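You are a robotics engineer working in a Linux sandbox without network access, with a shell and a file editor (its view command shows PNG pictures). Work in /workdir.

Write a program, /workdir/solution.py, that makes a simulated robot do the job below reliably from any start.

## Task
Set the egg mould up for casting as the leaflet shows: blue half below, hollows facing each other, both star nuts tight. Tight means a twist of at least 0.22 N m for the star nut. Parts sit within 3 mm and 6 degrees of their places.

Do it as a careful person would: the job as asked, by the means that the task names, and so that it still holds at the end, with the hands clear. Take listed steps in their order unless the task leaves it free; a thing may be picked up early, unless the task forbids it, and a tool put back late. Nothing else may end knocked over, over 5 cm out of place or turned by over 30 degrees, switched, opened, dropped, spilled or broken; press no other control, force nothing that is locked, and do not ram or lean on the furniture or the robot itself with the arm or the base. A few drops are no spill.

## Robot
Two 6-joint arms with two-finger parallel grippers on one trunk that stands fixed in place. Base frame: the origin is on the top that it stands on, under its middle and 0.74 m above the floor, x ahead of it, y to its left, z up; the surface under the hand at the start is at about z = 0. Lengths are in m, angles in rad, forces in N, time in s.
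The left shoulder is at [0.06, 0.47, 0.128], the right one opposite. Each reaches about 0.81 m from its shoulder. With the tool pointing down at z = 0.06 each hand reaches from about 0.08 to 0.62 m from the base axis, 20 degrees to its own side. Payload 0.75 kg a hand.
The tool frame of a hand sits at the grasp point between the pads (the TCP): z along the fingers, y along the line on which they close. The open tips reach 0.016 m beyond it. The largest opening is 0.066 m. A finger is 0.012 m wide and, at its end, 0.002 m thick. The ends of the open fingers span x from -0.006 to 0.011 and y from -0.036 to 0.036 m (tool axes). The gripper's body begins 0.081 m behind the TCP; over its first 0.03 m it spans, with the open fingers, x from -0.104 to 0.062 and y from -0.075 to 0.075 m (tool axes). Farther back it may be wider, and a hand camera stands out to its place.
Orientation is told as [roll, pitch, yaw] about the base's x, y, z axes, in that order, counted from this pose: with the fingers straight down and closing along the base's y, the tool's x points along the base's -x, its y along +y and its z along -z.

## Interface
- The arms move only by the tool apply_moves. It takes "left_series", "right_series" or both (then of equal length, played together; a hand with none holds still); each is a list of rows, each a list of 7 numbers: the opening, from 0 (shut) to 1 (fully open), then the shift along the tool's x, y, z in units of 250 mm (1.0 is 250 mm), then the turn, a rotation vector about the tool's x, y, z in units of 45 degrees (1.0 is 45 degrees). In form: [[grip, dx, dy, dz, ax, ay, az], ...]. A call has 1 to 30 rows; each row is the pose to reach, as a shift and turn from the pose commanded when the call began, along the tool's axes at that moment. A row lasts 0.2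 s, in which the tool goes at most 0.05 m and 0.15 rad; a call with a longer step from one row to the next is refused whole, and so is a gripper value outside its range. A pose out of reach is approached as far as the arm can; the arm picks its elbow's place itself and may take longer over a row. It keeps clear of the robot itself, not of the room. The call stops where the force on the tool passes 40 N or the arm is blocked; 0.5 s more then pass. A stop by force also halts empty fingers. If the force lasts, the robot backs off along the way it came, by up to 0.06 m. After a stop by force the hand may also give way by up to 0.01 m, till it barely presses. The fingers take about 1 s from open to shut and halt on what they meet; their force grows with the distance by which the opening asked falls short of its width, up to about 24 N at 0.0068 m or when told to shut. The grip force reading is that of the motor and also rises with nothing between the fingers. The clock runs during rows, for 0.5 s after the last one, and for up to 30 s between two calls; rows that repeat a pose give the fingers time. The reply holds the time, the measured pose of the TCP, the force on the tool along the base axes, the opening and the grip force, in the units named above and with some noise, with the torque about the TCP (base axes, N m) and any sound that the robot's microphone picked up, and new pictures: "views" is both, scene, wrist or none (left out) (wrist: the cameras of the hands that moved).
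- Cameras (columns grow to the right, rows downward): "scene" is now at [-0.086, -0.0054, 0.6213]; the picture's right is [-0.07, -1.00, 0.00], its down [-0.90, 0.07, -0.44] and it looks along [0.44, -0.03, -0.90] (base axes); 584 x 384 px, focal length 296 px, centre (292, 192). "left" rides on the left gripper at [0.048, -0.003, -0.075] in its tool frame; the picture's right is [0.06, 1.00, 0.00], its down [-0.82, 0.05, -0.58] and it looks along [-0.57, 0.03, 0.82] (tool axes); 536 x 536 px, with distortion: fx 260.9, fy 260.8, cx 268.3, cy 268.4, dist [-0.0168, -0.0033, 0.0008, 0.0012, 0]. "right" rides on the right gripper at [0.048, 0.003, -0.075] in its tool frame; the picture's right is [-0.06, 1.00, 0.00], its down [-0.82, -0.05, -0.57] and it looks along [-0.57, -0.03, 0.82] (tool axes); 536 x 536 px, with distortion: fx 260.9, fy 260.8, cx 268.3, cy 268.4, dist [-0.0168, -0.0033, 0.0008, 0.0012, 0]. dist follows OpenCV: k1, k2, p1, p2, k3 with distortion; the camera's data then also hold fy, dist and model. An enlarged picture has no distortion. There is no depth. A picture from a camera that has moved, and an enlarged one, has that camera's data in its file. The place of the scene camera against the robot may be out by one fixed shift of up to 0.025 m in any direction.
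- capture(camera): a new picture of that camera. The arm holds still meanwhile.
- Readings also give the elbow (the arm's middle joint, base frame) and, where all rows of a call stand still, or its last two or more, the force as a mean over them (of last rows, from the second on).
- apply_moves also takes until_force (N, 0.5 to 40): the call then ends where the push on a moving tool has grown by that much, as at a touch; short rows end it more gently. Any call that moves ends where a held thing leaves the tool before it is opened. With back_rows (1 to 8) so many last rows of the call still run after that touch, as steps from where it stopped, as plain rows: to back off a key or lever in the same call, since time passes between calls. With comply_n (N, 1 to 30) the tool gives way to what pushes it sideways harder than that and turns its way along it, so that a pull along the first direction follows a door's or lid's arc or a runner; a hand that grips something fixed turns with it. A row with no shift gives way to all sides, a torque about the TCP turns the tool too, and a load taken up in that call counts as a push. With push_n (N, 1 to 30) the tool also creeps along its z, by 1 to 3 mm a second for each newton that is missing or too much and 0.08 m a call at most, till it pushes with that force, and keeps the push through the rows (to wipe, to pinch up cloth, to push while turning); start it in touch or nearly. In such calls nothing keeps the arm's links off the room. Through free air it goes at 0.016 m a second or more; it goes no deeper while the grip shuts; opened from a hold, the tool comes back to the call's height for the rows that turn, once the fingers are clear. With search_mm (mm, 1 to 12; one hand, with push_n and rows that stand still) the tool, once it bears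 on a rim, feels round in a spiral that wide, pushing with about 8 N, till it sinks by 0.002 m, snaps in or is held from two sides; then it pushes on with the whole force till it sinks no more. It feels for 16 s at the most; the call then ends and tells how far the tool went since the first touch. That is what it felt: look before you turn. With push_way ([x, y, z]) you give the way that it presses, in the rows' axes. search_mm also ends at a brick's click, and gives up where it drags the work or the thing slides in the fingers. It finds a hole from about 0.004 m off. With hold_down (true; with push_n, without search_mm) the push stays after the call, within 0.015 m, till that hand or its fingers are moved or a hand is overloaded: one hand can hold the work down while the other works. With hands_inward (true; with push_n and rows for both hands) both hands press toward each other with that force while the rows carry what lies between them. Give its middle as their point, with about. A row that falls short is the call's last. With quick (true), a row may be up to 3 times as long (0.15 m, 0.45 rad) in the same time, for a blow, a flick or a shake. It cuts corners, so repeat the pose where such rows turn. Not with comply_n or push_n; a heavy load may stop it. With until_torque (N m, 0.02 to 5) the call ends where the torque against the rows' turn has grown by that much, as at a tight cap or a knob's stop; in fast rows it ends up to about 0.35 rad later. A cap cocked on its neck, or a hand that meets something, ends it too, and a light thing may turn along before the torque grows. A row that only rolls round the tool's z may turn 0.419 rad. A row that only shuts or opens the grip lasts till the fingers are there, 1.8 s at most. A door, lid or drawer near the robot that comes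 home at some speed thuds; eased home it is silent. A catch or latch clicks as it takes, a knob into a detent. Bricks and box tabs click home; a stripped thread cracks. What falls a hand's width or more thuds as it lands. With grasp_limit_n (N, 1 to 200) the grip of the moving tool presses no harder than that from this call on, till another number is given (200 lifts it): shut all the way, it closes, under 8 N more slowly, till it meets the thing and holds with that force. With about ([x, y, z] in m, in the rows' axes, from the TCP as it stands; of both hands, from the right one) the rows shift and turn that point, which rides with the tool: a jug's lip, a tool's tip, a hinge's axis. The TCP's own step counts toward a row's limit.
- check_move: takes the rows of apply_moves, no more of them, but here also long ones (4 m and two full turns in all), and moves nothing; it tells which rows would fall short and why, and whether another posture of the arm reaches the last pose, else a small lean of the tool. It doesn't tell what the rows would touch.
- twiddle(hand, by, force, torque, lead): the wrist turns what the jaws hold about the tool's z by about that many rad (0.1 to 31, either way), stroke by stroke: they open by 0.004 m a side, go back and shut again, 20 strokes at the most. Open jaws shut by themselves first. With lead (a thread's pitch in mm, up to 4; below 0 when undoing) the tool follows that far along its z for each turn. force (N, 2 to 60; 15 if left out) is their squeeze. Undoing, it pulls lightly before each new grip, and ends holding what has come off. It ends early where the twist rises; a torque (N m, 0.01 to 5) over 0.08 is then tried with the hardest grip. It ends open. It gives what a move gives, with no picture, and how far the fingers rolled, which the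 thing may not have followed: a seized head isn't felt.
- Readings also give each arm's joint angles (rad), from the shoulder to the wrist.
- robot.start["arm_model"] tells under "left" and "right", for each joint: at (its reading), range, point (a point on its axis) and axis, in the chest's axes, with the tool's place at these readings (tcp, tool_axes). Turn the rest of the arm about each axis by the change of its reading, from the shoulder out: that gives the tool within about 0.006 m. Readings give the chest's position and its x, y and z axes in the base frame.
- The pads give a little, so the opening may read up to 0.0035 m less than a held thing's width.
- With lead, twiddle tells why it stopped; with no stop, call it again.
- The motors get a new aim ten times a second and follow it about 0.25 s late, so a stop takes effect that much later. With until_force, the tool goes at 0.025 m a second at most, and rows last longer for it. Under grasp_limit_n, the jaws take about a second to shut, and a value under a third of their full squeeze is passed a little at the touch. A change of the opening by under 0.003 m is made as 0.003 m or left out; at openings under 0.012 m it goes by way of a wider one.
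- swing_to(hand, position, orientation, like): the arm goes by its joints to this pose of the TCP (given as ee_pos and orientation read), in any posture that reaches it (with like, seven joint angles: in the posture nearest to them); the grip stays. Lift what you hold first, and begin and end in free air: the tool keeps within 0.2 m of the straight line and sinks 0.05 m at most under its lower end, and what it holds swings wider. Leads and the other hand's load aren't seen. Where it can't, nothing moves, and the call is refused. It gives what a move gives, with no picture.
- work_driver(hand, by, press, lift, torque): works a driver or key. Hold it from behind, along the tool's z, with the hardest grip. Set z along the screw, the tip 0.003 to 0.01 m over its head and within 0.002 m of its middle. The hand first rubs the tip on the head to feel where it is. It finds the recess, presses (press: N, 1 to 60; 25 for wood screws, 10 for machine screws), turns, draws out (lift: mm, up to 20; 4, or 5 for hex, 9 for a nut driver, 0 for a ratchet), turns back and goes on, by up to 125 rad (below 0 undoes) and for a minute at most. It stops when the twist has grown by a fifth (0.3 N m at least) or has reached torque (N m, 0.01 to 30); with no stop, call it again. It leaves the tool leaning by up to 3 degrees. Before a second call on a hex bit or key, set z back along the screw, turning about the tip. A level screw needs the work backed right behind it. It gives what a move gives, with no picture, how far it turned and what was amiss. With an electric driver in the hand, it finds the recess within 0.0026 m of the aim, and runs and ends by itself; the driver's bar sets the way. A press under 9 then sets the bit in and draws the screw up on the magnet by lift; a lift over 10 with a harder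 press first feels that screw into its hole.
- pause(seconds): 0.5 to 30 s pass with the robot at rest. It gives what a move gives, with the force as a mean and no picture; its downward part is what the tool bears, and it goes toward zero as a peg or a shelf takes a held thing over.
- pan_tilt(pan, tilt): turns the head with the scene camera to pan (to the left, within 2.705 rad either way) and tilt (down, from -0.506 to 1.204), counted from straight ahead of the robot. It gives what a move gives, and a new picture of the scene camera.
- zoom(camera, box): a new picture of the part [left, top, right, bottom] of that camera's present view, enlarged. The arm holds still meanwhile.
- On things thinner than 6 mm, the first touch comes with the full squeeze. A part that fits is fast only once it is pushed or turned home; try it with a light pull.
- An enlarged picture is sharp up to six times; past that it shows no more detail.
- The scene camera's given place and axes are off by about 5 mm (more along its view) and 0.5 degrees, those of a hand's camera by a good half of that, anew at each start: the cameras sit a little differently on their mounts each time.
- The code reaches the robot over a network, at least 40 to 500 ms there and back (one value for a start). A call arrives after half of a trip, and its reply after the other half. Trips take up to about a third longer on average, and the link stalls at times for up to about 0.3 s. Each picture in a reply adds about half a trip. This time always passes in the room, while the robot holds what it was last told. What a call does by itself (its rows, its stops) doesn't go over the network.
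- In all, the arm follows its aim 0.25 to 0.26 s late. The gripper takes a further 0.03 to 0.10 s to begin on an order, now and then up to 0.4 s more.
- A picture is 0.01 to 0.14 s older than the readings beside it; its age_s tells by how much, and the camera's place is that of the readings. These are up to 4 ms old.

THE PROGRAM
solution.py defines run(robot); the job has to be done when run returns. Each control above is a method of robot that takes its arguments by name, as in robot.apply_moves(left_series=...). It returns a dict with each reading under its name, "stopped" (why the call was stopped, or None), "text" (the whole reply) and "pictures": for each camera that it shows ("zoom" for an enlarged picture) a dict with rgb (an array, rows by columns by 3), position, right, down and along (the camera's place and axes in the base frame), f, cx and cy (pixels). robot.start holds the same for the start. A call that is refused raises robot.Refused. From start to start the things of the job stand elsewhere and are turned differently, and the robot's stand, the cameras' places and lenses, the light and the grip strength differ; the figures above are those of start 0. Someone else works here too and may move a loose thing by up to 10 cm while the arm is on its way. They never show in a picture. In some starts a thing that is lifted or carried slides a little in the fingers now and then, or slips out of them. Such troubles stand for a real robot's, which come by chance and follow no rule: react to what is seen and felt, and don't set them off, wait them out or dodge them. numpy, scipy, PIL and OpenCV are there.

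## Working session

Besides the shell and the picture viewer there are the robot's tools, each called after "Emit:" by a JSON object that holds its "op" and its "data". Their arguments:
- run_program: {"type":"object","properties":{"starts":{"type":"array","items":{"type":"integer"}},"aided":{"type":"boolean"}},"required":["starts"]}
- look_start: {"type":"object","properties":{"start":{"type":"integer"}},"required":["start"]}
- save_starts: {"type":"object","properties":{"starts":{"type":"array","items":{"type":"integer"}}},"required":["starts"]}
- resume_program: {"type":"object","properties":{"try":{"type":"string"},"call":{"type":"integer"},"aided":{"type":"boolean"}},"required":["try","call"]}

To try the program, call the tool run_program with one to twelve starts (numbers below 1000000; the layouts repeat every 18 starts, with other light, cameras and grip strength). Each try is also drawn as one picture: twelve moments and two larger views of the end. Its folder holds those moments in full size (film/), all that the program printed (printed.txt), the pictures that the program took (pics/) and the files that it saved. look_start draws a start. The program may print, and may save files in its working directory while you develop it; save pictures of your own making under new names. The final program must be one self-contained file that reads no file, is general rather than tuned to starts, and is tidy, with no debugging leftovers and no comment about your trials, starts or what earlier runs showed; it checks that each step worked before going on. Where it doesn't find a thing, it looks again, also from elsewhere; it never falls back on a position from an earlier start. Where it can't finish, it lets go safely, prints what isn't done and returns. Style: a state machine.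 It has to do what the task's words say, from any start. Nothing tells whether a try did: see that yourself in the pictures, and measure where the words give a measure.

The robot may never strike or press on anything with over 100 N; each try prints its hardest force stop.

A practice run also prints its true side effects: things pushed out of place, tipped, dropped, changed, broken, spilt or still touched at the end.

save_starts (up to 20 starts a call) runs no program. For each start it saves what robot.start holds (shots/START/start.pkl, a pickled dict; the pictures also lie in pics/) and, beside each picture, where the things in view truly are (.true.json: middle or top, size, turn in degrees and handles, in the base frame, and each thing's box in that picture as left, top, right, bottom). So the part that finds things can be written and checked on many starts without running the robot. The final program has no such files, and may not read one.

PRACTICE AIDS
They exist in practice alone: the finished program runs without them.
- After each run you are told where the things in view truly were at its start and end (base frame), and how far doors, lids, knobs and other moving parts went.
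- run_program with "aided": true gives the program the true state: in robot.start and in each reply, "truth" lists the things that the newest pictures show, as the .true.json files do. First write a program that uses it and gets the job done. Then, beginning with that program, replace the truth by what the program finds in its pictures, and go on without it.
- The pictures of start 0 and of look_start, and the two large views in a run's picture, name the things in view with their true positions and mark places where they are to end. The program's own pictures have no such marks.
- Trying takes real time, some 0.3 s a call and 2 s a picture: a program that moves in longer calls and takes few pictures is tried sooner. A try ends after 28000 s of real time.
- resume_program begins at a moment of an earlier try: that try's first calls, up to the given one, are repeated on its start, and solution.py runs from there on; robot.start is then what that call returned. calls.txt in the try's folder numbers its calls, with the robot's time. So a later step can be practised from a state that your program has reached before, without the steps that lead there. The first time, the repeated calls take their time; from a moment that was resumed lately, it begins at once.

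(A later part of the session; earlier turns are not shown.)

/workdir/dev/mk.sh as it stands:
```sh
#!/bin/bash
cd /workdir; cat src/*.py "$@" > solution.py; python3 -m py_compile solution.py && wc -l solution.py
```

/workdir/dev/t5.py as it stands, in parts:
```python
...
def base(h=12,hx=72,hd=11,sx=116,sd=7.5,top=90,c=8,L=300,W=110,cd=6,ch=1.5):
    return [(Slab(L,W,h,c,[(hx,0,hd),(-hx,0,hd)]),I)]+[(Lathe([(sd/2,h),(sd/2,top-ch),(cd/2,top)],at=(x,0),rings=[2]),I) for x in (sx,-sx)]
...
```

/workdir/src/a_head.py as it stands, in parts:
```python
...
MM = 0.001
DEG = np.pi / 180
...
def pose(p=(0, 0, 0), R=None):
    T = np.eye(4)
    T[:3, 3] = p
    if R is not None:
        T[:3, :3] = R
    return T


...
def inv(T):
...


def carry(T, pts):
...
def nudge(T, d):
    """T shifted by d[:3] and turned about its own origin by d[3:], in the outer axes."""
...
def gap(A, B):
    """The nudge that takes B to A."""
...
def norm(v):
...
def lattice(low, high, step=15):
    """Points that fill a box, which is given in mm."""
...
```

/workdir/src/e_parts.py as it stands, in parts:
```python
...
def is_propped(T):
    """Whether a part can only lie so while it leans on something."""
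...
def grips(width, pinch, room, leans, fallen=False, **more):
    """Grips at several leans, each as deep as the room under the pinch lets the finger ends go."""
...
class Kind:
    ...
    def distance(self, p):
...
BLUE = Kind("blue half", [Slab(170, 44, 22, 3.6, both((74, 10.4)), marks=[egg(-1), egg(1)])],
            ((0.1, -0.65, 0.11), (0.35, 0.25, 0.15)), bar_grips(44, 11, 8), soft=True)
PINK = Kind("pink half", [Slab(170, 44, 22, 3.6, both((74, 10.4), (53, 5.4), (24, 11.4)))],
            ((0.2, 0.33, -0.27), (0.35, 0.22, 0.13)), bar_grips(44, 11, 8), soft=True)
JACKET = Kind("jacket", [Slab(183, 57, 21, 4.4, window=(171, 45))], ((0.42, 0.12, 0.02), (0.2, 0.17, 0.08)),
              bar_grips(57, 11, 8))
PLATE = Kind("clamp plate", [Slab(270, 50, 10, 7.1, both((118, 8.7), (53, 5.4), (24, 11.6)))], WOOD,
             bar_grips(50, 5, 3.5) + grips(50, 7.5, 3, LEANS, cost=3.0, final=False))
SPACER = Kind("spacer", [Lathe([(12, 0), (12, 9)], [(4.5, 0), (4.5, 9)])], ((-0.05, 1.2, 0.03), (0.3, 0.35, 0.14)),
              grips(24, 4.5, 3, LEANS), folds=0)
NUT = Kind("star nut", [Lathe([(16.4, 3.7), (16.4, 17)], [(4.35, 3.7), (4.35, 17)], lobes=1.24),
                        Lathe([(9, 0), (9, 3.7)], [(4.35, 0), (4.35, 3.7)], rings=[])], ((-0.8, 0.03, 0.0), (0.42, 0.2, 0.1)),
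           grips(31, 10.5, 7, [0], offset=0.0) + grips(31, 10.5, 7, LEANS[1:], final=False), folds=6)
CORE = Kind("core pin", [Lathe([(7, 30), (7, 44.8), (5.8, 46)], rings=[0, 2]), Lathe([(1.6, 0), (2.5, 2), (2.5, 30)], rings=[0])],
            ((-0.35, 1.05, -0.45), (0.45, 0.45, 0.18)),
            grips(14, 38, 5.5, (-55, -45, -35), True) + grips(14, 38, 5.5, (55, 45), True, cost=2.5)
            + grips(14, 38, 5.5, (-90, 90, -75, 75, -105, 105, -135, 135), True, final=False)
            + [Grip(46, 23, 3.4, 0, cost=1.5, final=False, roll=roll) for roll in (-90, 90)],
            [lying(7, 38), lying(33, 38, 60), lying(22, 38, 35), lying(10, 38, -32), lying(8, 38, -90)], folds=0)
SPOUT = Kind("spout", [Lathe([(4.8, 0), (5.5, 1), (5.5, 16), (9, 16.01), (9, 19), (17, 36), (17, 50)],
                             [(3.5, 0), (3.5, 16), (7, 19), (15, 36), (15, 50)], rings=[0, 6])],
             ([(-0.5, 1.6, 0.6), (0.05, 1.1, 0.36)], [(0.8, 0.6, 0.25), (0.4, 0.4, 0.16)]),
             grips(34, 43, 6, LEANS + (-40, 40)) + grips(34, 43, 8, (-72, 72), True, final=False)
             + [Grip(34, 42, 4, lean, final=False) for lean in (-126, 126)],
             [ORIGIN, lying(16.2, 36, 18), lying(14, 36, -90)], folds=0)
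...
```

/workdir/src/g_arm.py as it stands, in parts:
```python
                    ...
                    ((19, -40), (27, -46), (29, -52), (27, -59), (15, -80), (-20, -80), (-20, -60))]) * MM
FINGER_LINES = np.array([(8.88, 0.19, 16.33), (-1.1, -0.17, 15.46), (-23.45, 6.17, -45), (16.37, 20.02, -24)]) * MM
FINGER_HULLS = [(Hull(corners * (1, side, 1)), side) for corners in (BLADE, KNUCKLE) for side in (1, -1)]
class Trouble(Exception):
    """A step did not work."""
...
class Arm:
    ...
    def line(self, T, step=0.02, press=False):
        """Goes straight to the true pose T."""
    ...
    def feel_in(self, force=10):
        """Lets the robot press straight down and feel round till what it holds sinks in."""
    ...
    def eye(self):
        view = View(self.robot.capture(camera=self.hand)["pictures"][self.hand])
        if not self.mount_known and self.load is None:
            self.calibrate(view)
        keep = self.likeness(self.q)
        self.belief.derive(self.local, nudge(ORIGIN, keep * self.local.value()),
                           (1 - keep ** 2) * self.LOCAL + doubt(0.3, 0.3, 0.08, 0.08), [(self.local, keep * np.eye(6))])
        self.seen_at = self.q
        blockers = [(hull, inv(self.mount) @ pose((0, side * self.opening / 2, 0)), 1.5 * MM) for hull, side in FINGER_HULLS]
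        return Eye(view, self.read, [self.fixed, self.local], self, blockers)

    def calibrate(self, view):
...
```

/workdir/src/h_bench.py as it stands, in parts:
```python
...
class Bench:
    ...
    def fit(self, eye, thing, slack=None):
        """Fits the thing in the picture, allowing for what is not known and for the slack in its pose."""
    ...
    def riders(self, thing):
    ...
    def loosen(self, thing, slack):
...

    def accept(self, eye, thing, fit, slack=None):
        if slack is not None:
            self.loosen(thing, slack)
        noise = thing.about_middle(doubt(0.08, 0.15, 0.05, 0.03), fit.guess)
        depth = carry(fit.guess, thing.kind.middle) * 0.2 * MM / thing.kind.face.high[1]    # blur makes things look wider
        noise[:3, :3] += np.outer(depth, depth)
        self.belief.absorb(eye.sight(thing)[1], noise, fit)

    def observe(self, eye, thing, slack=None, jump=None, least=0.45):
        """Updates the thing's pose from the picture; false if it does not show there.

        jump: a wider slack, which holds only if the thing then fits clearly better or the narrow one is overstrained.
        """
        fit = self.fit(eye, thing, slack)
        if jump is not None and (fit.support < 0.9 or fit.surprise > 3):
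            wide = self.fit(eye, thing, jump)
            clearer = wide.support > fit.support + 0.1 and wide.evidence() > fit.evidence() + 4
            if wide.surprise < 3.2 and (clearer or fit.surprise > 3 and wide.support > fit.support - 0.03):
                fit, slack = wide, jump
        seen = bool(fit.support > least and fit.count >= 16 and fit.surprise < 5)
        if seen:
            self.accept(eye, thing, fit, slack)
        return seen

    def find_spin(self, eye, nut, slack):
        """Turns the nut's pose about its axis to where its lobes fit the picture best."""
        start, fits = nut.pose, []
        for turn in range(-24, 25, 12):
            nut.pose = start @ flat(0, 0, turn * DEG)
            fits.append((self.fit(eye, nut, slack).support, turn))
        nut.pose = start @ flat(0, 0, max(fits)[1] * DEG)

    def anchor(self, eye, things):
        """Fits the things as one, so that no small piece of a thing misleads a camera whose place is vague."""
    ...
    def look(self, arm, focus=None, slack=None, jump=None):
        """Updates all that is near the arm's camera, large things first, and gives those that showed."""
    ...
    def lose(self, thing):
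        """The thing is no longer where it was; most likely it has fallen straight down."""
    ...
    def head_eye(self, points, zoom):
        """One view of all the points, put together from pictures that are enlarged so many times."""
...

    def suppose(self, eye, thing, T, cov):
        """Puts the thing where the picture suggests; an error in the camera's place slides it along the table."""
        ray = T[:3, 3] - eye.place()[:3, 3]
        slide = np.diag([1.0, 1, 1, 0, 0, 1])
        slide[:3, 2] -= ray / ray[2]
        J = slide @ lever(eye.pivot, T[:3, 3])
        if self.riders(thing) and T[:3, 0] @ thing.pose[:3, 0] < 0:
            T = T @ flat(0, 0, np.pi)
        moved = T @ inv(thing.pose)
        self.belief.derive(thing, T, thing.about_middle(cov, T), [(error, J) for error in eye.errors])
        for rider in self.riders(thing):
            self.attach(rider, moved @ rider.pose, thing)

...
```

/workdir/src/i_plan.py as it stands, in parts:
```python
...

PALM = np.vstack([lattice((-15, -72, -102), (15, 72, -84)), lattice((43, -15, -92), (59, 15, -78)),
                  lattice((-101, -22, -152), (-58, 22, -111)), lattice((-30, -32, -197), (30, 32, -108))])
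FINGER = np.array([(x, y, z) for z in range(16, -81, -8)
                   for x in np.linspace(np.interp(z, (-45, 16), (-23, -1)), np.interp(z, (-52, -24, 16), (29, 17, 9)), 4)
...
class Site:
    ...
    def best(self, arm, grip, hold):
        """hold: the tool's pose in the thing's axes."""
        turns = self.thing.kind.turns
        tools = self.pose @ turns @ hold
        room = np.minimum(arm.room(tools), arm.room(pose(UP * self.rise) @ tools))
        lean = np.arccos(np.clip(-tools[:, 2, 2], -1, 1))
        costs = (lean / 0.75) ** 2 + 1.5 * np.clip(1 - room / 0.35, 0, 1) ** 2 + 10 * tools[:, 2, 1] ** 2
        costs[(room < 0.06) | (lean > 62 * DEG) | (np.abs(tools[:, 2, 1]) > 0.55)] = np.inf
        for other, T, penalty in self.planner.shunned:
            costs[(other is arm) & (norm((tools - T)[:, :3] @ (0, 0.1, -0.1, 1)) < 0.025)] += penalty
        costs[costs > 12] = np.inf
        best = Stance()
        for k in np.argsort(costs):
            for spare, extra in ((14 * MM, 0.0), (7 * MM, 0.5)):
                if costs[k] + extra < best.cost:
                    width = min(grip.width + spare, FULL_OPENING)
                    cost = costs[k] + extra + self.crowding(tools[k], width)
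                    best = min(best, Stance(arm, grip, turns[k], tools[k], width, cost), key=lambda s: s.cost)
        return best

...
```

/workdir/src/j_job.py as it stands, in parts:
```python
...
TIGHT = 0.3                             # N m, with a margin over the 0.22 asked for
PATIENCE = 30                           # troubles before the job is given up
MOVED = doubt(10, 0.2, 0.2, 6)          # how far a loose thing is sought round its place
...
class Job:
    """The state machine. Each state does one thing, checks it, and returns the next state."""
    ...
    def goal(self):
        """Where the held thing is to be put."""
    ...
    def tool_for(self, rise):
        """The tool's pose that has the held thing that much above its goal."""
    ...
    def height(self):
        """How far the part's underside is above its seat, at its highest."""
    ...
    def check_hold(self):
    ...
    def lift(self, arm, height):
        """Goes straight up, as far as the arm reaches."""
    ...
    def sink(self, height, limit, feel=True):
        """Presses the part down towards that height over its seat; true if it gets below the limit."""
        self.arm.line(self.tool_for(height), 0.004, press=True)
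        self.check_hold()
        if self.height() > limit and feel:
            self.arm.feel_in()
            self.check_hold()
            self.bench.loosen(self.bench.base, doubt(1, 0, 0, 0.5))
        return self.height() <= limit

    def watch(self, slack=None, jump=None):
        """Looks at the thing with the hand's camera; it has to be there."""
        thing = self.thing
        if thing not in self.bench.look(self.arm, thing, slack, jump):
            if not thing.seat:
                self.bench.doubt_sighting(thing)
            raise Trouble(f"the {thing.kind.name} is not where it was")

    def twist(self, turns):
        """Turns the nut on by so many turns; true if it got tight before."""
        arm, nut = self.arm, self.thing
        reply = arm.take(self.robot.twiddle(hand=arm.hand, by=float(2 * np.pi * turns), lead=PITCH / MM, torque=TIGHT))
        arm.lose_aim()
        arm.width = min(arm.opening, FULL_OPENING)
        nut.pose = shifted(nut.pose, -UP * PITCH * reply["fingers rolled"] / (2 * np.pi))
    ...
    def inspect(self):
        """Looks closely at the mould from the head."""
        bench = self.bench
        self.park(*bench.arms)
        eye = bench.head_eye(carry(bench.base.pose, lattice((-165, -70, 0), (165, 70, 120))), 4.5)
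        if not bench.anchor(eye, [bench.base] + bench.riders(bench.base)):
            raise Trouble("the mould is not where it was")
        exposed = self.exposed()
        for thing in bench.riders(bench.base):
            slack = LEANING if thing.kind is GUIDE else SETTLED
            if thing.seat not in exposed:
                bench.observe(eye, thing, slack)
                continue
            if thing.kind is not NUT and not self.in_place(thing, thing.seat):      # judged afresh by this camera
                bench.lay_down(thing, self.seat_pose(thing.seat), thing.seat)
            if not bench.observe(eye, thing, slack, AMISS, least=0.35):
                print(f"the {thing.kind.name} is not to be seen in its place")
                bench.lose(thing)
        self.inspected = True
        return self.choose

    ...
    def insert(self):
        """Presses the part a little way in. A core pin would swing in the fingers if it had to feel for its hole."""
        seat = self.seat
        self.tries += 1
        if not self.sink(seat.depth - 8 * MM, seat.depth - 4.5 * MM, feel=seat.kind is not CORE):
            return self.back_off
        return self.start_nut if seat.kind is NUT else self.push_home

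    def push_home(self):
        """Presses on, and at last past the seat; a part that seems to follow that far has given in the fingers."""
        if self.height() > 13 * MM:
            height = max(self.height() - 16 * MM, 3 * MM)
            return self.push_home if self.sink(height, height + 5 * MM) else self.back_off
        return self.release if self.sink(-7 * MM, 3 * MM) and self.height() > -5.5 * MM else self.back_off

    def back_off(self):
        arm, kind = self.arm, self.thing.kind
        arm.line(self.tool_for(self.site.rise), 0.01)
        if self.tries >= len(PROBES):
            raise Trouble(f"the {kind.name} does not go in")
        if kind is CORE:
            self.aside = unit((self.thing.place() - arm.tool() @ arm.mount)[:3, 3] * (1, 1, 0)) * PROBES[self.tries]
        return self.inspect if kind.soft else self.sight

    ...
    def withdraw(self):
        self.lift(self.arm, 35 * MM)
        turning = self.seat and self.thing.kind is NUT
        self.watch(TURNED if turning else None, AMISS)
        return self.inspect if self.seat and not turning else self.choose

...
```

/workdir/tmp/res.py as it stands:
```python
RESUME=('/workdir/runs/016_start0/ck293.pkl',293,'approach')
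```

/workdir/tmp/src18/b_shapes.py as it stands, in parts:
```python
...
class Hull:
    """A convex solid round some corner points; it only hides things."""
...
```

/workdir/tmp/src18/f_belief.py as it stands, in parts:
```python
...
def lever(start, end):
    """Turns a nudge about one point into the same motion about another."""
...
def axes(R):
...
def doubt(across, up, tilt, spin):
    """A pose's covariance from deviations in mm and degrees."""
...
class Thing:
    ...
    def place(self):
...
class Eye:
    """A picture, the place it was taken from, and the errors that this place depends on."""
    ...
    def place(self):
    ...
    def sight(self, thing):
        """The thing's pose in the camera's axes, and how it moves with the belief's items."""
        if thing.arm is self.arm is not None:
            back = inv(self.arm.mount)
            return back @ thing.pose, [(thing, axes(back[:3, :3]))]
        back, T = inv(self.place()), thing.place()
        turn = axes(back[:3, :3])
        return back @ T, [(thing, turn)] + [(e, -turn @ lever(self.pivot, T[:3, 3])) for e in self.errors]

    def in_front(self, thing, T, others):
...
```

```bash
cd /workdir && sed -n 1,167p src/b_shapes.py | grep -n "class Hull" -A22; grep -n "def hidden" -A22 src/b_shapes.py; cat dev/rs.sh
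```

```text
108:class Hull:
109-    """A convex solid round some corner points; it only hides things."""
110-
111-    def __init__(self, corners):
112-        self.corners = np.array(corners, float)
113-        self.planes = np.unique(ConvexHull(self.corners).equations.round(7), axis=0)
114-        self.low, self.high = self.corners.min(0), self.corners.max(0)
115-        self.points = self.corners
116-
117-    def distance(self, p):
118-        return (p @ self.planes[:, :3].T + self.planes[:, 3]).max(-1)
119-
120-
121-def circle(count, phase=0.0):
122-    a = (np.arange(count) + phase) * 2 * np.pi / count
123-    return np.c_[np.cos(a), np.sin(a)]
124-
125-
126-def grazing(eye, radius):
127-    """Normals of a circle round the origin where sight lines from the eye graze it."""
128-    if norm(eye) <= abs(radius):
129-        return []
130-    a, b = np.arctan2(eye[1], eye[0]), np.arccos(radius / norm(eye))
138:def hidden(solid, points, eye, margin):
139-    """Which points the solid, grown by the margin, hides from the eye (all in the solid's axes)."""
140-    ray = eye - points
141-    ray = np.where(np.abs(ray) < 1e-9, 1e-9, ray)
142-    grow = max(margin, 0)
143-    a, b = (solid.low - grow - points) / ray, (solid.high + grow - points) / ray
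144-    enter, leave = np.minimum(a, b).max(1).clip(0, 1), np.maximum(a, b).min(1).clip(0, 1)
145-    hit = np.flatnonzero(leave > enter)
146-    result = np.zeros(len(points), bool)
147-    if len(hit):
148-        s = enter[hit, None] + (leave - enter)[hit, None] * np.linspace(0.01, 0.99, 28)
149-        result[hit] = solid.distance(points[hit, None] + ray[hit, None] * s[..., None]).min(1) < margin
150-    return result
151-
152-
153-class Wire:
154-    """Straight edges that are always in sight."""
155-
156-    def __init__(self, segments, count=24):
157-        a, b = np.array(segments).transpose(1, 0, 2)
158-        s = np.linspace(0.1, 0.9, count)[:, None, None]
159-        self.points, self.tangents = (a + (b - a) * s).reshape(-1, 3), np.tile(unit(b - a), (count, 1))
160-        self.low = self.high = np.zeros(3)
#!/bin/bash
# usage: rs.sh RUN START CALL STATE [extra files]
cd /workdir; d=$(ls -d /workdir/runs/$(printf %03d $1)_start$2|head -1)
echo "RESUME=('$d/ck$3.pkl',$3,'$4')" > tmp/res.py; dev/mk.sh dev/log.py tmp/res.py "${@:5}"; ls $d/ck$3.pkl
```

```bash
cd /workdir && cp -r src tmp/src20 && python3 - <<'E'
def sub(p,*pairs):
    p='src/'+p+'.py'; s=open(p).read()
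    for a,b in zip(pairs[::2],pairs[1::2]):
        assert s.count(a)==1,(p,a,s.count(a)); s=s.replace(a,b)
    open(p,'w').write(s)
sub('e_parts','''            grips(14, 38, 5.5, (-55, -45, -35), True) + grips(14, 38, 5.5, (55, 45), True, cost=2.5)
            + grips(14, 38, 5.5, (-90, 90, -75, 75, -105, 105, -135, 135), True, final=False)
''','''            grips(14, 38, 5.5, (-55, -45, -35), True)       # from the other side, its head would hide its tip from the camera
            + grips(14, 38, 5.5, (45, -90, 90, -75, 75, -105, 105, -135, 135), True, final=False)
''','''    def distance(self, p):
        return np.min([solid.distance(p) for solid, _ in self.body], 0)
''','''    def distance(self, p):
        return np.min([solid.distance(p) for solid, _ in self.body], 0)

    def can_rest(self, T):
        return any(abs(rest[2, 2] - T[2, 2]) < 0.05 and not is_propped(rest) for rest in self.rests)
''')
sub('i_plan','''PALM = np.vstack([lattice((-15, -72, -102), (15, 72, -84)), lattice((43, -15, -92), (59, 15, -78)),
                  lattice((-101, -22, -152), (-58, 22, -111)), lattice((-30, -32, -197), (30, 32, -108))])
''','','''        costs[(room < 0.06)''','''        trunk = norm((PALM @ tools[:, :2, :3].transpose(0, 2, 1)) + tools[:, None, :2, 3]).min(1)
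        costs += 5 * np.clip((75 * MM - trunk) / (40 * MM), 0, 1) ** 2      # the robot shies from its own trunk
        costs[(room < 0.06)''')
sub('g_arm','''FINGER_LINES =''','''PALM = np.vstack([lattice((-15, -72, -102), (15, 72, -84)), lattice((43, -15, -92), (59, 15, -78)),
                  lattice((-101, -22, -152), (-58, 22, -111)), lattice((-30, -32, -197), (30, 32, -108))])
FINGER_LINES =''','''        blockers = [(hull, inv(self.mount) @ pose((0, side * self.opening / 2, 0)), 1.5 * MM) for hull, side in FINGER_HULLS]
        return Eye(view, self.read, [self.fixed, self.local], self, blockers)
''','''        return Eye(view, self.read, [self.fixed, self.local], self, self.finger_blockers(inv(self.mount), 1.5 * MM))

    def finger_blockers(self, T, margin):
        """The fingers, for a camera in whose axes the tool has the pose T."""
        return [(hull, T @ pose((0, side * self.opening / 2, 0)), margin) for hull, side in FINGER_HULLS]

    def blockers(self, camera):
        """The hand and the forearm, for a camera that stands apart from them."""
        elbow, wrist, _ = self.chain.links(self.q)
        joint, T = lattice((-35, -35, -35), (35, 35, 35), 70), inv(camera) @ self.tool()
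        return self.finger_blockers(T, 5 * MM) + [(Hull(PALM), T, 12 * MM),
                                                  (Hull(np.vstack([joint + elbow, joint + wrist])), inv(camera), 0.0)]
''')
sub('f_belief','''        return back @ T, [(thing, turn)] + [(e, -turn @ lever(self.pivot, T[:3, 3])) for e in self.errors]
''','''        links = [(thing, turn)]
        if thing.arm:
            tool = thing.arm.tool()
            links = [(thing, turn @ axes(tool[:3, :3]))]
            links += [(e, turn @ lever(tool[:3, 3], T[:3, 3])) for e in (thing.arm.fixed, thing.arm.local)]
        return back @ T, links + [(e, -turn @ lever(self.pivot, T[:3, 3])) for e in self.errors]
''')
sub('h_bench','''fit.count >= 16 and fit.surprise < 5)''','''fit.count >= 16 and fit.surprise < min(5, 2.5 + fit.count / 20))''',
'''            fits.append((self.fit(eye, nut, slack).support, turn))
''','''            fit = self.fit(eye, nut, slack)
            fits.append((fit.support - 0.01 * fit.surprise ** 2, turn))
''','''    def accept(self''','''    def shove(self, thing, motion):
        for moved in [thing] + self.riders(thing):
            moved.pose = motion @ moved.pose

    def accept(self''','''    def suppose(self''','''    def mould_eye(self, arms=()):
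        """A close view of the mould from the head, past the given arms."""
        eye = self.head_eye(carry(self.base.pose, lattice((-165, -70, 0), (165, 70, 120))), 4.5)
        eye.blockers = [blocker for arm in arms for blocker in arm.blockers(eye.place())]
        if not self.anchor(eye, [self.base] + self.riders(self.base)):
            raise Trouble("the mould is not where it was")
        self.observe(eye, self.base)
        return eye

    def suppose(self''')
sub('j_job','''        eye = bench.head_eye(carry(bench.base.pose, lattice((-165, -70, 0), (165, 70, 120))), 4.5)
        if not bench.anchor(eye, [bench.base] + bench.riders(bench.base)):
            raise Trouble("the mould is not where it was")
        exposed = self.exposed()
        for thing in bench.riders(bench.base):
''','''        eye, exposed = bench.mould_eye(), self.exposed()
        for thing in bench.riders(bench.base):
''','''        self.arm.line(self.tool_for(height), 0.004, press=True)
        self.check_hold()
        if self.height() > limit and feel:
            self.arm.feel_in()
            self.check_hold()
            self.bench.loosen(self.bench.base, doubt(1, 0, 0, 0.5))
        return self.height() <= limit
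''','''        self.arm.line(self.tool_for(height), 0.004, press=True)
        if 0 < self.height() - limit < 2.5 * MM:
            self.arm.line(self.tool_for(height - 4 * MM), 0.004, press=True)
        self.check_hold()
        if self.height() > limit and feel:
            self.feel_for_seat()
        return self.height() <= limit

    def feel_for_seat(self):
        """Feeling round may drag the base along; a part that has engaged shows where the base has got to."""
        bench = self.bench

        def offset():
            return gap(self.thing.place(), self.goal()) * (1, 1, 0, 0, 0, self.thing.kind.folds == 2)

        self.arm.feel_in()
        self.check_hold()
        bench.loosen(bench.base, doubt(1 + norm(offset()[:3]) / MM / 2, 0, 0, 0.5 + abs(offset()[5]) / DEG / 2))
        bench.look(self.arm)
        if self.height() < self.seat.depth - ENGAGED:
            bench.shove(bench.base, nudge(self.goal(), offset()) @ inv(self.goal()))
''','''PATIENCE = 30 ''','''ENGAGED = 4.5 * MM                      # a part that has gone so far into its seat has found it
PATIENCE = 30 ''','''            self.check_hold()
            self.bench.look(arm)
        return self.insert
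''','''            self.check_hold()
            self.bench.look(arm)
            if seat.kind is PLATE:      # it hides the studs from the hand's camera
                self.bench.observe(self.bench.mould_eye([arm]), self.thing)
        return self.insert
''','''        """Presses the part a little way in. A core pin would swing in the fingers if it had to feel for its hole."""
        seat = self.seat
        self.tries += 1
        if not self.sink(seat.depth - 8 * MM, seat.depth - 4.5 * MM, feel=seat.kind is not CORE):
''','''        """Presses the part a little way in. A core pin or the plate may swing in the fingers if it feels for its seat."""
        seat = self.seat
        self.tries += 1
        feel = self.tries > 2 if seat.kind is PLATE else seat.kind is not CORE
        if not self.sink(seat.depth - 8 * MM, seat.depth - ENGAGED, feel):
''','''        arm.line(self.tool_for(self.site.rise), 0.01)
        if self.tries''','''        for share in (0.7, 1.0):
            self.bench.look(arm)
            arm.line(self.tool_for(share * self.site.rise), 0.01)
        if self.tries''','''        turning = self.seat and self.thing.kind is NUT
''','''        if not (self.seat or self.thing.kind.can_rest(self.thing.pose)):
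            self.bench.lose(self.thing)
            return self.survey
        turning = self.seat and self.thing.kind is NUT
''')
E
cat > tmp/stop.py <<'E'
_rel=Job.release
def _stop(s):
    _rel(s); s.lift(s.arm,0.04); return None
_stop.__name__='release'; Job.release=_stop
E
grep -n "^sight" runs/020_start126/log.txt | sed -n 7,8p; dev/rs.sh 20 126 239 sight tmp/stop.py
```

```text
454:sight #239 t410
517:sight #276 t491
2211 solution.py
/workdir/runs/020_start126/ck239.pkl
```

Emit:
{"op": "resume_program", "data": {"try": "020_start126", "call": 239}}

```text
start 126: the program ran to its end; ended at 434 s after 18 calls; force stops 0; side effects: none; picture: runs/022_start126/film.png
truly, at the start (base frame, m): lower mould half middle [0.22, 0.339, 0.011], turned -154.0 degrees; upper mould half middle [0.284, 0.201, 0.011], turned 14.0 degrees; clamp plate middle [0.43, -0.019, 0.005], turned -91.0 degrees; guide pin middle [0.281, -0.234, 0.03], turned -90.0 degrees; mould jacket middle [0.489, 0.295, 0.011], turned 0.0 degrees; spacer middle [0.171, -0.001, 0.005], turned -167.0 degrees; core pin middle [0.203, -0.063, 0.007], turned 72.0 degrees; pouring spout middle [0.183, -0.176, 0.025], turned -179.0 degrees; guide pin middle [0.335, -0.234, 0.03], turned -90.0 degrees; mould jacket middle [0.446, -0.356, 0.011], turned 90.0 degrees; spacer middle [0.091, -0.03, 0.005], turned 174.0 degrees; core pin middle [0.173, -0.281, 0.007], turned -112.0 degrees; pouring spout middle [0.371, -0.455, 0.025], turned 31.0 degrees; star nut middle [0.187, 0.117, 0.009], turned 19.0 degrees; star nut middle [0.091, -0.156, 0.009], turned -68.0 degrees; long clock hand middle [0.371, 0.623, 0.005], turned -90.0 degrees
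truly, at the end (base frame, m): lower mould half middle [0.324, -0.013, 0.031], turned 90.0 degrees; upper mould half middle [0.325, -0.014, 0.053], turned -90.0 degrees; clamp plate middle [0.324, -0.011, 0.069], turned -90.0 degrees; guide pin middle [0.324, -0.087, 0.034], turned -63.0 degrees; mould jacket middle [0.325, -0.014, 0.052], turned -90.0 degrees; spacer middle [0.171, -0.001, 0.005], turned -167.0 degrees; core pin middle [0.203, -0.063, 0.007], turned 72.0 degrees; pouring spout middle [0.183, -0.176, 0.025], turned -179.0 degrees; guide pin middle [0.324, 0.061, 0.034], turned -101.0 degrees; mould jacket middle [0.324, -0.013, 0.031], turned -90.0 degrees; spacer middle [0.091, -0.03, 0.005], turned 174.0 degrees; core pin middle [0.173, -0.281, 0.007], turned -112.0 degrees; pouring spout middle [0.371, -0.455, 0.025], turned 31.0 degrees; star nut middle [0.187, 0.117, 0.009], turned 19.0 degrees; star nut middle [0.091, -0.156, 0.009], turned -68.0 degrees; mould base middle [0.323, -0.012, 0.049], turned -90.0 degrees
```

```bash
cd /workdir && sed 's/  */ /g; s/\[ /[/g' runs/022_start126/log.txt | cut -c1-130; ls runs/022_start126/*.jpg
```

```text
sight #239 t0
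 line [-38.1 1.1 0.1][0.3 -0.1 -0.1] left [0.6 0.3 2.2][0.1 -0.1 0.2]
 v1 held clamp plate ok s0.88 n150 u0.2 [0.0 0.0 0.1][-0.0 -0.0 0.0]
 anchor True 7 [4.3 0.4 0.1][-0.0 1.0 0.7]
 v1 base ok s0.94 n37 u1.4 [0.3 0.7 -1.7][0.4 -0.2 0.3]
 v1 jacket ok s0.84 n44 u2.2 [1.4 0.7 -0.4][0.1 0.3 0.2]
 v1 pink half ok s0.98 n22 u0.4 [-0.0 0.3 0.1][0.0 -0.0 -0.1]
align #241 t412
 line [39.9 1.0 -8.1][0.6 1.3 0.8] left [-0.3 1.4 0.2][0.2 0.1 0.1]
 line [-0.3 1.4 0.2][0.2 0.1 0.1] left [-0.3 0.2 -0.9][-0.1 -0.0 0.0]
 v2 held clamp plate ok s0.87 n151 u0.2 [-0.0 -0.0 0.1][0.0 -0.0 -0.0]
 anchor False 7 [0.0 0.0 0.0][0.0 0.0 0.0]
 v4 base ok s0.88 n209 u0.9 [0.0 0.4 -0.1][0.0 -0.1 -0.2]
 v4 held clamp plate ok s0.92 n187 u1.5 [0.2 1.7 0.0][0.2 -0.6 0.2]
 line [-0.3 1.9 -6.4][-0.4 -0.5 -0.0] left [-0.8 0.8 2.2][0.4 -0.1 0.1]
 line [-0.8 0.8 2.2][0.4 -0.1 0.1] left [0.1 0.4 1.0][0.3 -0.4 0.1]
 v5 held clamp plate ok s0.88 n150 u0.3 [-0.1 -0.0 0.2][0.1 0.0 -0.0]
 anchor False 7 [0.0 0.0 0.0][0.0 0.0 0.0]
 v7 base ok s0.90 n200 u0.5 [0.1 0.0 -0.1][-0.0 -0.1 -0.0]
 v7 held clamp plate ok s0.95 n187 u0.7 [0.2 0.1 0.0][0.1 -0.2 0.0]
insert #251 t424
 line [-0.1 0.5 -12.1][0.2 -0.5 0.1] left [-0.3 0.2 4.0][0.1 -0.2 0.0] press
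 height 22.3
push_home #252 t426
 line [-0.3 0.2 -15.7][0.1 -0.2 0.0] left [-0.8 -0.5 -0.9][-0.1 0.1 0.3] press
 height 7.5
push_home #253 t428
 line [-0.8 -0.5 -14.2][-0.1 0.1 0.3] left [-1.0 -1.1 -8.1][-0.6 0.2 0.3] press
 height 2.5
release #254 t430
 fingers 64 -> 64.0 moved [0.1 0.0 0.4][-0.0 -0.1 -0.0]
 line [0.0 0.0 40.0][0.0 0.0 0.0] left [0.3 -0.6 0.4][-0.2 -0.1 -0.1]
end 257 434.2 real 35
runs/022_start126/v001.jpg
runs/022_start126/v002.jpg
runs/022_start126/v003.jpg
runs/022_start126/v004.jpg
runs/022_start126/v005.jpg
runs/022_start126/v006.jpg
runs/022_start126/v007.jpg
```

View /workdir/runs/022_start126/v007.jpg

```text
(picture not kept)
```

```bash
cd /workdir && python3 - <<'E'
p='src/j_job.py'; s=open(p).read()
a='''        return self.release if self.sink(-7 * MM, 3 * MM) and self.height() > -5.5 * MM else self.back_off
'''
b='''        limit = 3 * MM + 0.5 * DEG * self.thing.kind.feet.max()        # the hand tilts a little as it presses
        return self.release if self.sink(-7 * MM, limit) and self.height() > -5.5 * MM else self.back_off
'''
assert a in s; open(p,'w').write(s.replace(a,b))
E
cat dev/t20.py
```

```text
UPTO='i'; exec(open('/workdir/dev/fake.py').read())
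import itertools
np.set_printoptions(precision=3)
SE=[(GUIDE,(-74,74),10,18),(BLUE,(0,),18,62),(PINK,(0,),40,62),(JACKET,(0,),18,62),(JACKET,(0,),39,62),(PLATE,(0,),62,97),(SPACER,(-118,118),72,97),(NUT,(-118,118),91,97),(CORE,(-53,53),42,72),(SPOUT,(-24,24),56,72)]
for n in [int(a) for a in sys.argv[1:]] or LAY:
    b=Bench(FakeRobot(n)); d=pickle.load(open(f'/workdir/tmp/lay{n}.pkl','rb')); b.bare=d[-1]
    for t,(p,f) in zip(b.things,d): t.pose,t.found=p,f
    P=Planner(b); out=[]; t0=time.time()
    park={a:a.chain.joints(pose((0.26,0.48*s,0.3),DOWN)) for a,s in zip(b.arms,(1,-1))}
    for a in b.arms: a.q=park[a]
    for kind,xs,z,entry in SE:
        xs=list(xs)
        while xs:
            opts=[]
            for t in b.all(kind):
                if t.seat: continue
                st=Site(P,t,levelled(kind,t.pose))
                for x in xs:
                    seat=Site(P,t,b.base.pose@pose((x*MM,0,z*MM)),(entry-z+20)*MM)
                    opts.append((*P.route(st,seat),seat,st,x))
            c,s,site,seat,st,x=min(opts,key=lambda o:o[0])
            if not np.isfinite(c): out.append(f'{kind.name} FAIL'); break
            t=st.thing; a=s.arm; e=site.stance(a,s.grip)
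            for o in b.arms:
                if o is not a: o.q=park[o]
            try:
                a.width=a.opening=s.width; g=a.joints(shifted(s.tool,UP*RISE)); p1=P.way(a,g); a.q=g
                t.arm,a.load,t.pose=a,t,inv(s.grip.tool); g=a.joints(shifted(e.tool,UP*site.rise)); p2=P.way(a,g); a.q=g
            except Trouble as x_: out.append(str(x_)); p1=p2=[]
            t.arm=a.load=None; t.pose=site.pose
            out.append(f"{kind.name[:3]}{a.hand[0].upper()}{'' if site is seat else '>'}{c:.1f}/{np.degrees(np.arccos(-s.tool[2,2])):.0f}/{np.degrees(np.arccos(-e.tool[2,2])):.0f}")
            if site is seat: t.seat=True; xs.remove(x)
            if len(out)>30: break
    print(n,f'{time.time()-t0:.0f}s',' '.join(out),flush=True)
```

```bash
cd /workdir && python3 - <<'E'
s=open('dev/t20.py').read()
s=s.replace("(-74,74),10,18),(BLUE,(0,),18,62),(PINK,(0,),40,62),(JACKET,(0,),18,62),(JACKET,(0,),39,62),(PLATE,(0,),62,97),(SPACER,(-118,118),72,97),(NUT,(-118,118),91,97),(CORE,(-53,53),42,72),(SPOUT,(-24,24),56,72)","(-74,74),8,20),(BLUE,(0,),20,60),(PINK,(0,),42,60),(JACKET,(0,),20,64),(JACKET,(0,),41,64),(PLATE,(0,),64,98),(SPACER,(-118,118),74,98),(NUT,(-118,118),83,98),(CORE,(-53,53),44,74),(SPOUT,(-24,24),58,74)")
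s=s.replace('''            if site is seat: t.seat''','''            tr=min(norm(carry(x.tool,PALM)[:,:2]).min() for x in (s,e))
            if tr<0.07: out[-1]+=f'!T{tr*1e3:.0f}'
            if site is not seat: out[-1]+=f'@{site.pose[0,3]*1e3:.0f},{site.pose[1,3]*1e3:.0f}'
            if site is seat: t.seat''')
open('dev/t20.py','w').write(s)
E
(timeout 570 python3 dev/t20.py 0 1 3 4 5 6 > tmp/o1.txt 2>&1 & timeout 570 python3 dev/t20.py 9 12 13 15 16 17 > tmp/o2.txt 2>&1 ; wait); cat tmp/o[12].txt
```

```text
0 16s guiR0.0/0/0 guiR0.5/19/20 bluL0.6/10/10 pinL0.2/10/10 jacR0.6/10/10 jacL0.3/10/10 claR0.7/10/10 spaR0.7/0/0 spaL1.2/20/20!T68 staR0.0/0/0 staL0.0/0/0 corR2.8/44/45 corR>5.8/0/0@121,-93 corL2.8/45/45 spoR0.1/10/10 spoR0.3/10/10
1 14s guiR0.0/0/0 guiR0.5/20/20 bluL0.6/10/10 pinL0.2/10/10 jacR0.5/10/10 jacL0.3/10/10 claR1.5/10/10 spaR0.7/0/0 spaL0.7/0/0 staR0.0/0/0 staL2.1/0/0!T51 corR2.8/44/45 corR>6.1/1/0!T67@121,-13 corL2.8/45/45 spoR0.1/0/0 spoR0.3/10/10
3 17s guiR0.0/0/0 guiR0.5/19/20 bluL0.6/10/10 pinL0.2/10/10 jacR0.6/10/10 jacL0.3/10/10 claL0.7/10/10 spaR0.7/0/0 spaR1.8/30/30 staR0.0/0/0 staL0.0/0/0 corR>6.0/1/0@141,-33 corL3.0/35/55 corR>6.0/1/0@141,33 corR3.0/35/55 spoR0.1/10/10 spoR0.3/10/10
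4 20s guiR0.0/0/0 guiR0.5/20/20 bluL0.6/10/10 pinL0.2/10/10 jacR0.5/10/10 jacL0.3/10/10 claR0.3/10/10 spaR0.7/0/0 spaL1.1/20/20 staL0.0/0/0 staR0.0/0/0 corR>6.0/0/0@101,27 corL2.8/45/45 corR>7.5/1/15@101,27 corL2.8/45/45 spoR0.1/10/10 spoR0.3/10/10
5 19s guiR0.0/0/0 guiR0.5/19/20 bluL0.6/10/10 pinL0.2/10/10 jacR0.5/10/10 jacL0.3/10/10 claR0.9/20/20 spaR0.7/0/0 spaL0.7/0/0 staL0.0/0/0 staR0.9/0/0 corR>6.1/1/0@141,33 corR3.1/35/55 corR>6.4/15/15@141,33 corR3.1/35/55 spoR0.1/0/0 spoR0.3/10/10
6 23s guiR0.0/0/0 guiR0.3/9/10 bluL0.6/10/10 pinL0.2/10/10 jacR0.4/0/0 jacL0.3/10/10 claR0.4/10/10 spaR0.7/0/0 spaR1.4/20/20 staL0.0/0/0 staR3.5/0/0!T42 corR>6.2/0/0@160,-98 corR3.2/35/55 corR>6.2/1/0@160,-98 corR3.2/35/55 spoR0.0/0/0 spoR0.4/20/20
9 9s guiR0.0/0/0 guiR0.4/9/10 bluL0.6/10/10 pinL0.1/10/10 jacR0.5/0/0 jacL0.2/10/10 claR0.6/10/10 spaR0.7/0/0 spaR1.5/20/20 staR0.0/0/0 staL0.0/0/0 corR1.4/12/35 corR3.3/35/55 spoR0.0/0/0 spoR0.2/10/10
12 18s guiR0.0/0/0 guiR0.1/1/0 bluR1.1/20/20 pinL1.2/30/30 jacR0.4/0/0 jacL1.4/20/20 claR0.1/0/0 spaR0.7/0/0 spaL0.9/10/10 staR0.2/0/0 staL>4.0/20/20@200,140 staL0.4/0/0 corR>5.8/1/0@219,-133 corR2.8/45/45 corR>7.4/15/0@219,-133 corR2.8/45/45 spoR0.0/0/0 spoR0.0/0/0
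13 13s guiR0.0/0/0 guiR0.3/10/10 bluL0.5/10/10 pinL0.1/10/10 jacR0.4/0/0 jacL0.2/10/10 claL0.4/10/10 spaR0.7/0/0 spaL0.7/0/0 staR0.0/0/0 staL0.0/0/0 corR3.1/34/55!T68 corR4.2/35/55 spoR0.0/0/0 spoR0.2/10/10
15 15s guiR0.0/0/0 guiR0.0/0/0 bluL1.4/20/20 pinL1.1/20/20 jacR0.4/0/0 jacL1.2/20/20 claR0.4/10/10 spaR0.7/0/0 spaL0.8/10/10 staR0.3/0/0!T65 staR>3.4/10/10@220,20 staL0.3/0/0 corR3.0/34/55 corR>5.9/0/0@121,73 corR2.8/45/45 spoR0.0/0/0 spoR0.0/0/0
16 14s guiR0.0/0/0 guiR0.0/0/0 bluR1.1/0/0 pinL1.2/30/30 jacR0.4/0/0 jacL1.3/30/30 claR0.2/0/0 spaR0.7/0/0 spaL0.8/10/10 staR0.0/0/0 staR0.4/0/0 corR2.7/44/45 corR>8.2/30/0@180,-98 corR3.2/35/55 spoR0.0/0/0 spoR0.0/0/0
17 12s guiR0.0/0/0 guiR0.5/19/20 bluL0.6/10/10 pinL0.2/10/10 jacR0.5/10/10 jacL0.3/10/10 claL0.5/10/10 spaR0.7/0/0 spaR1.8/30/30 staR0.0/0/0 staL0.0/0/0 corR2.8/46/45 corR>6.1/1/0@213,41 corL2.8/45/45 spoR0.1/0/0 spoR0.3/10/10
```

```bash
cd /workdir && dev/mk.sh dev/log.py && cp -r src tmp/src23 && df -h /workdir | tail -1
```

```text
2207 solution.py
/dev/vda        252G  3.6G   78G   5% /
```

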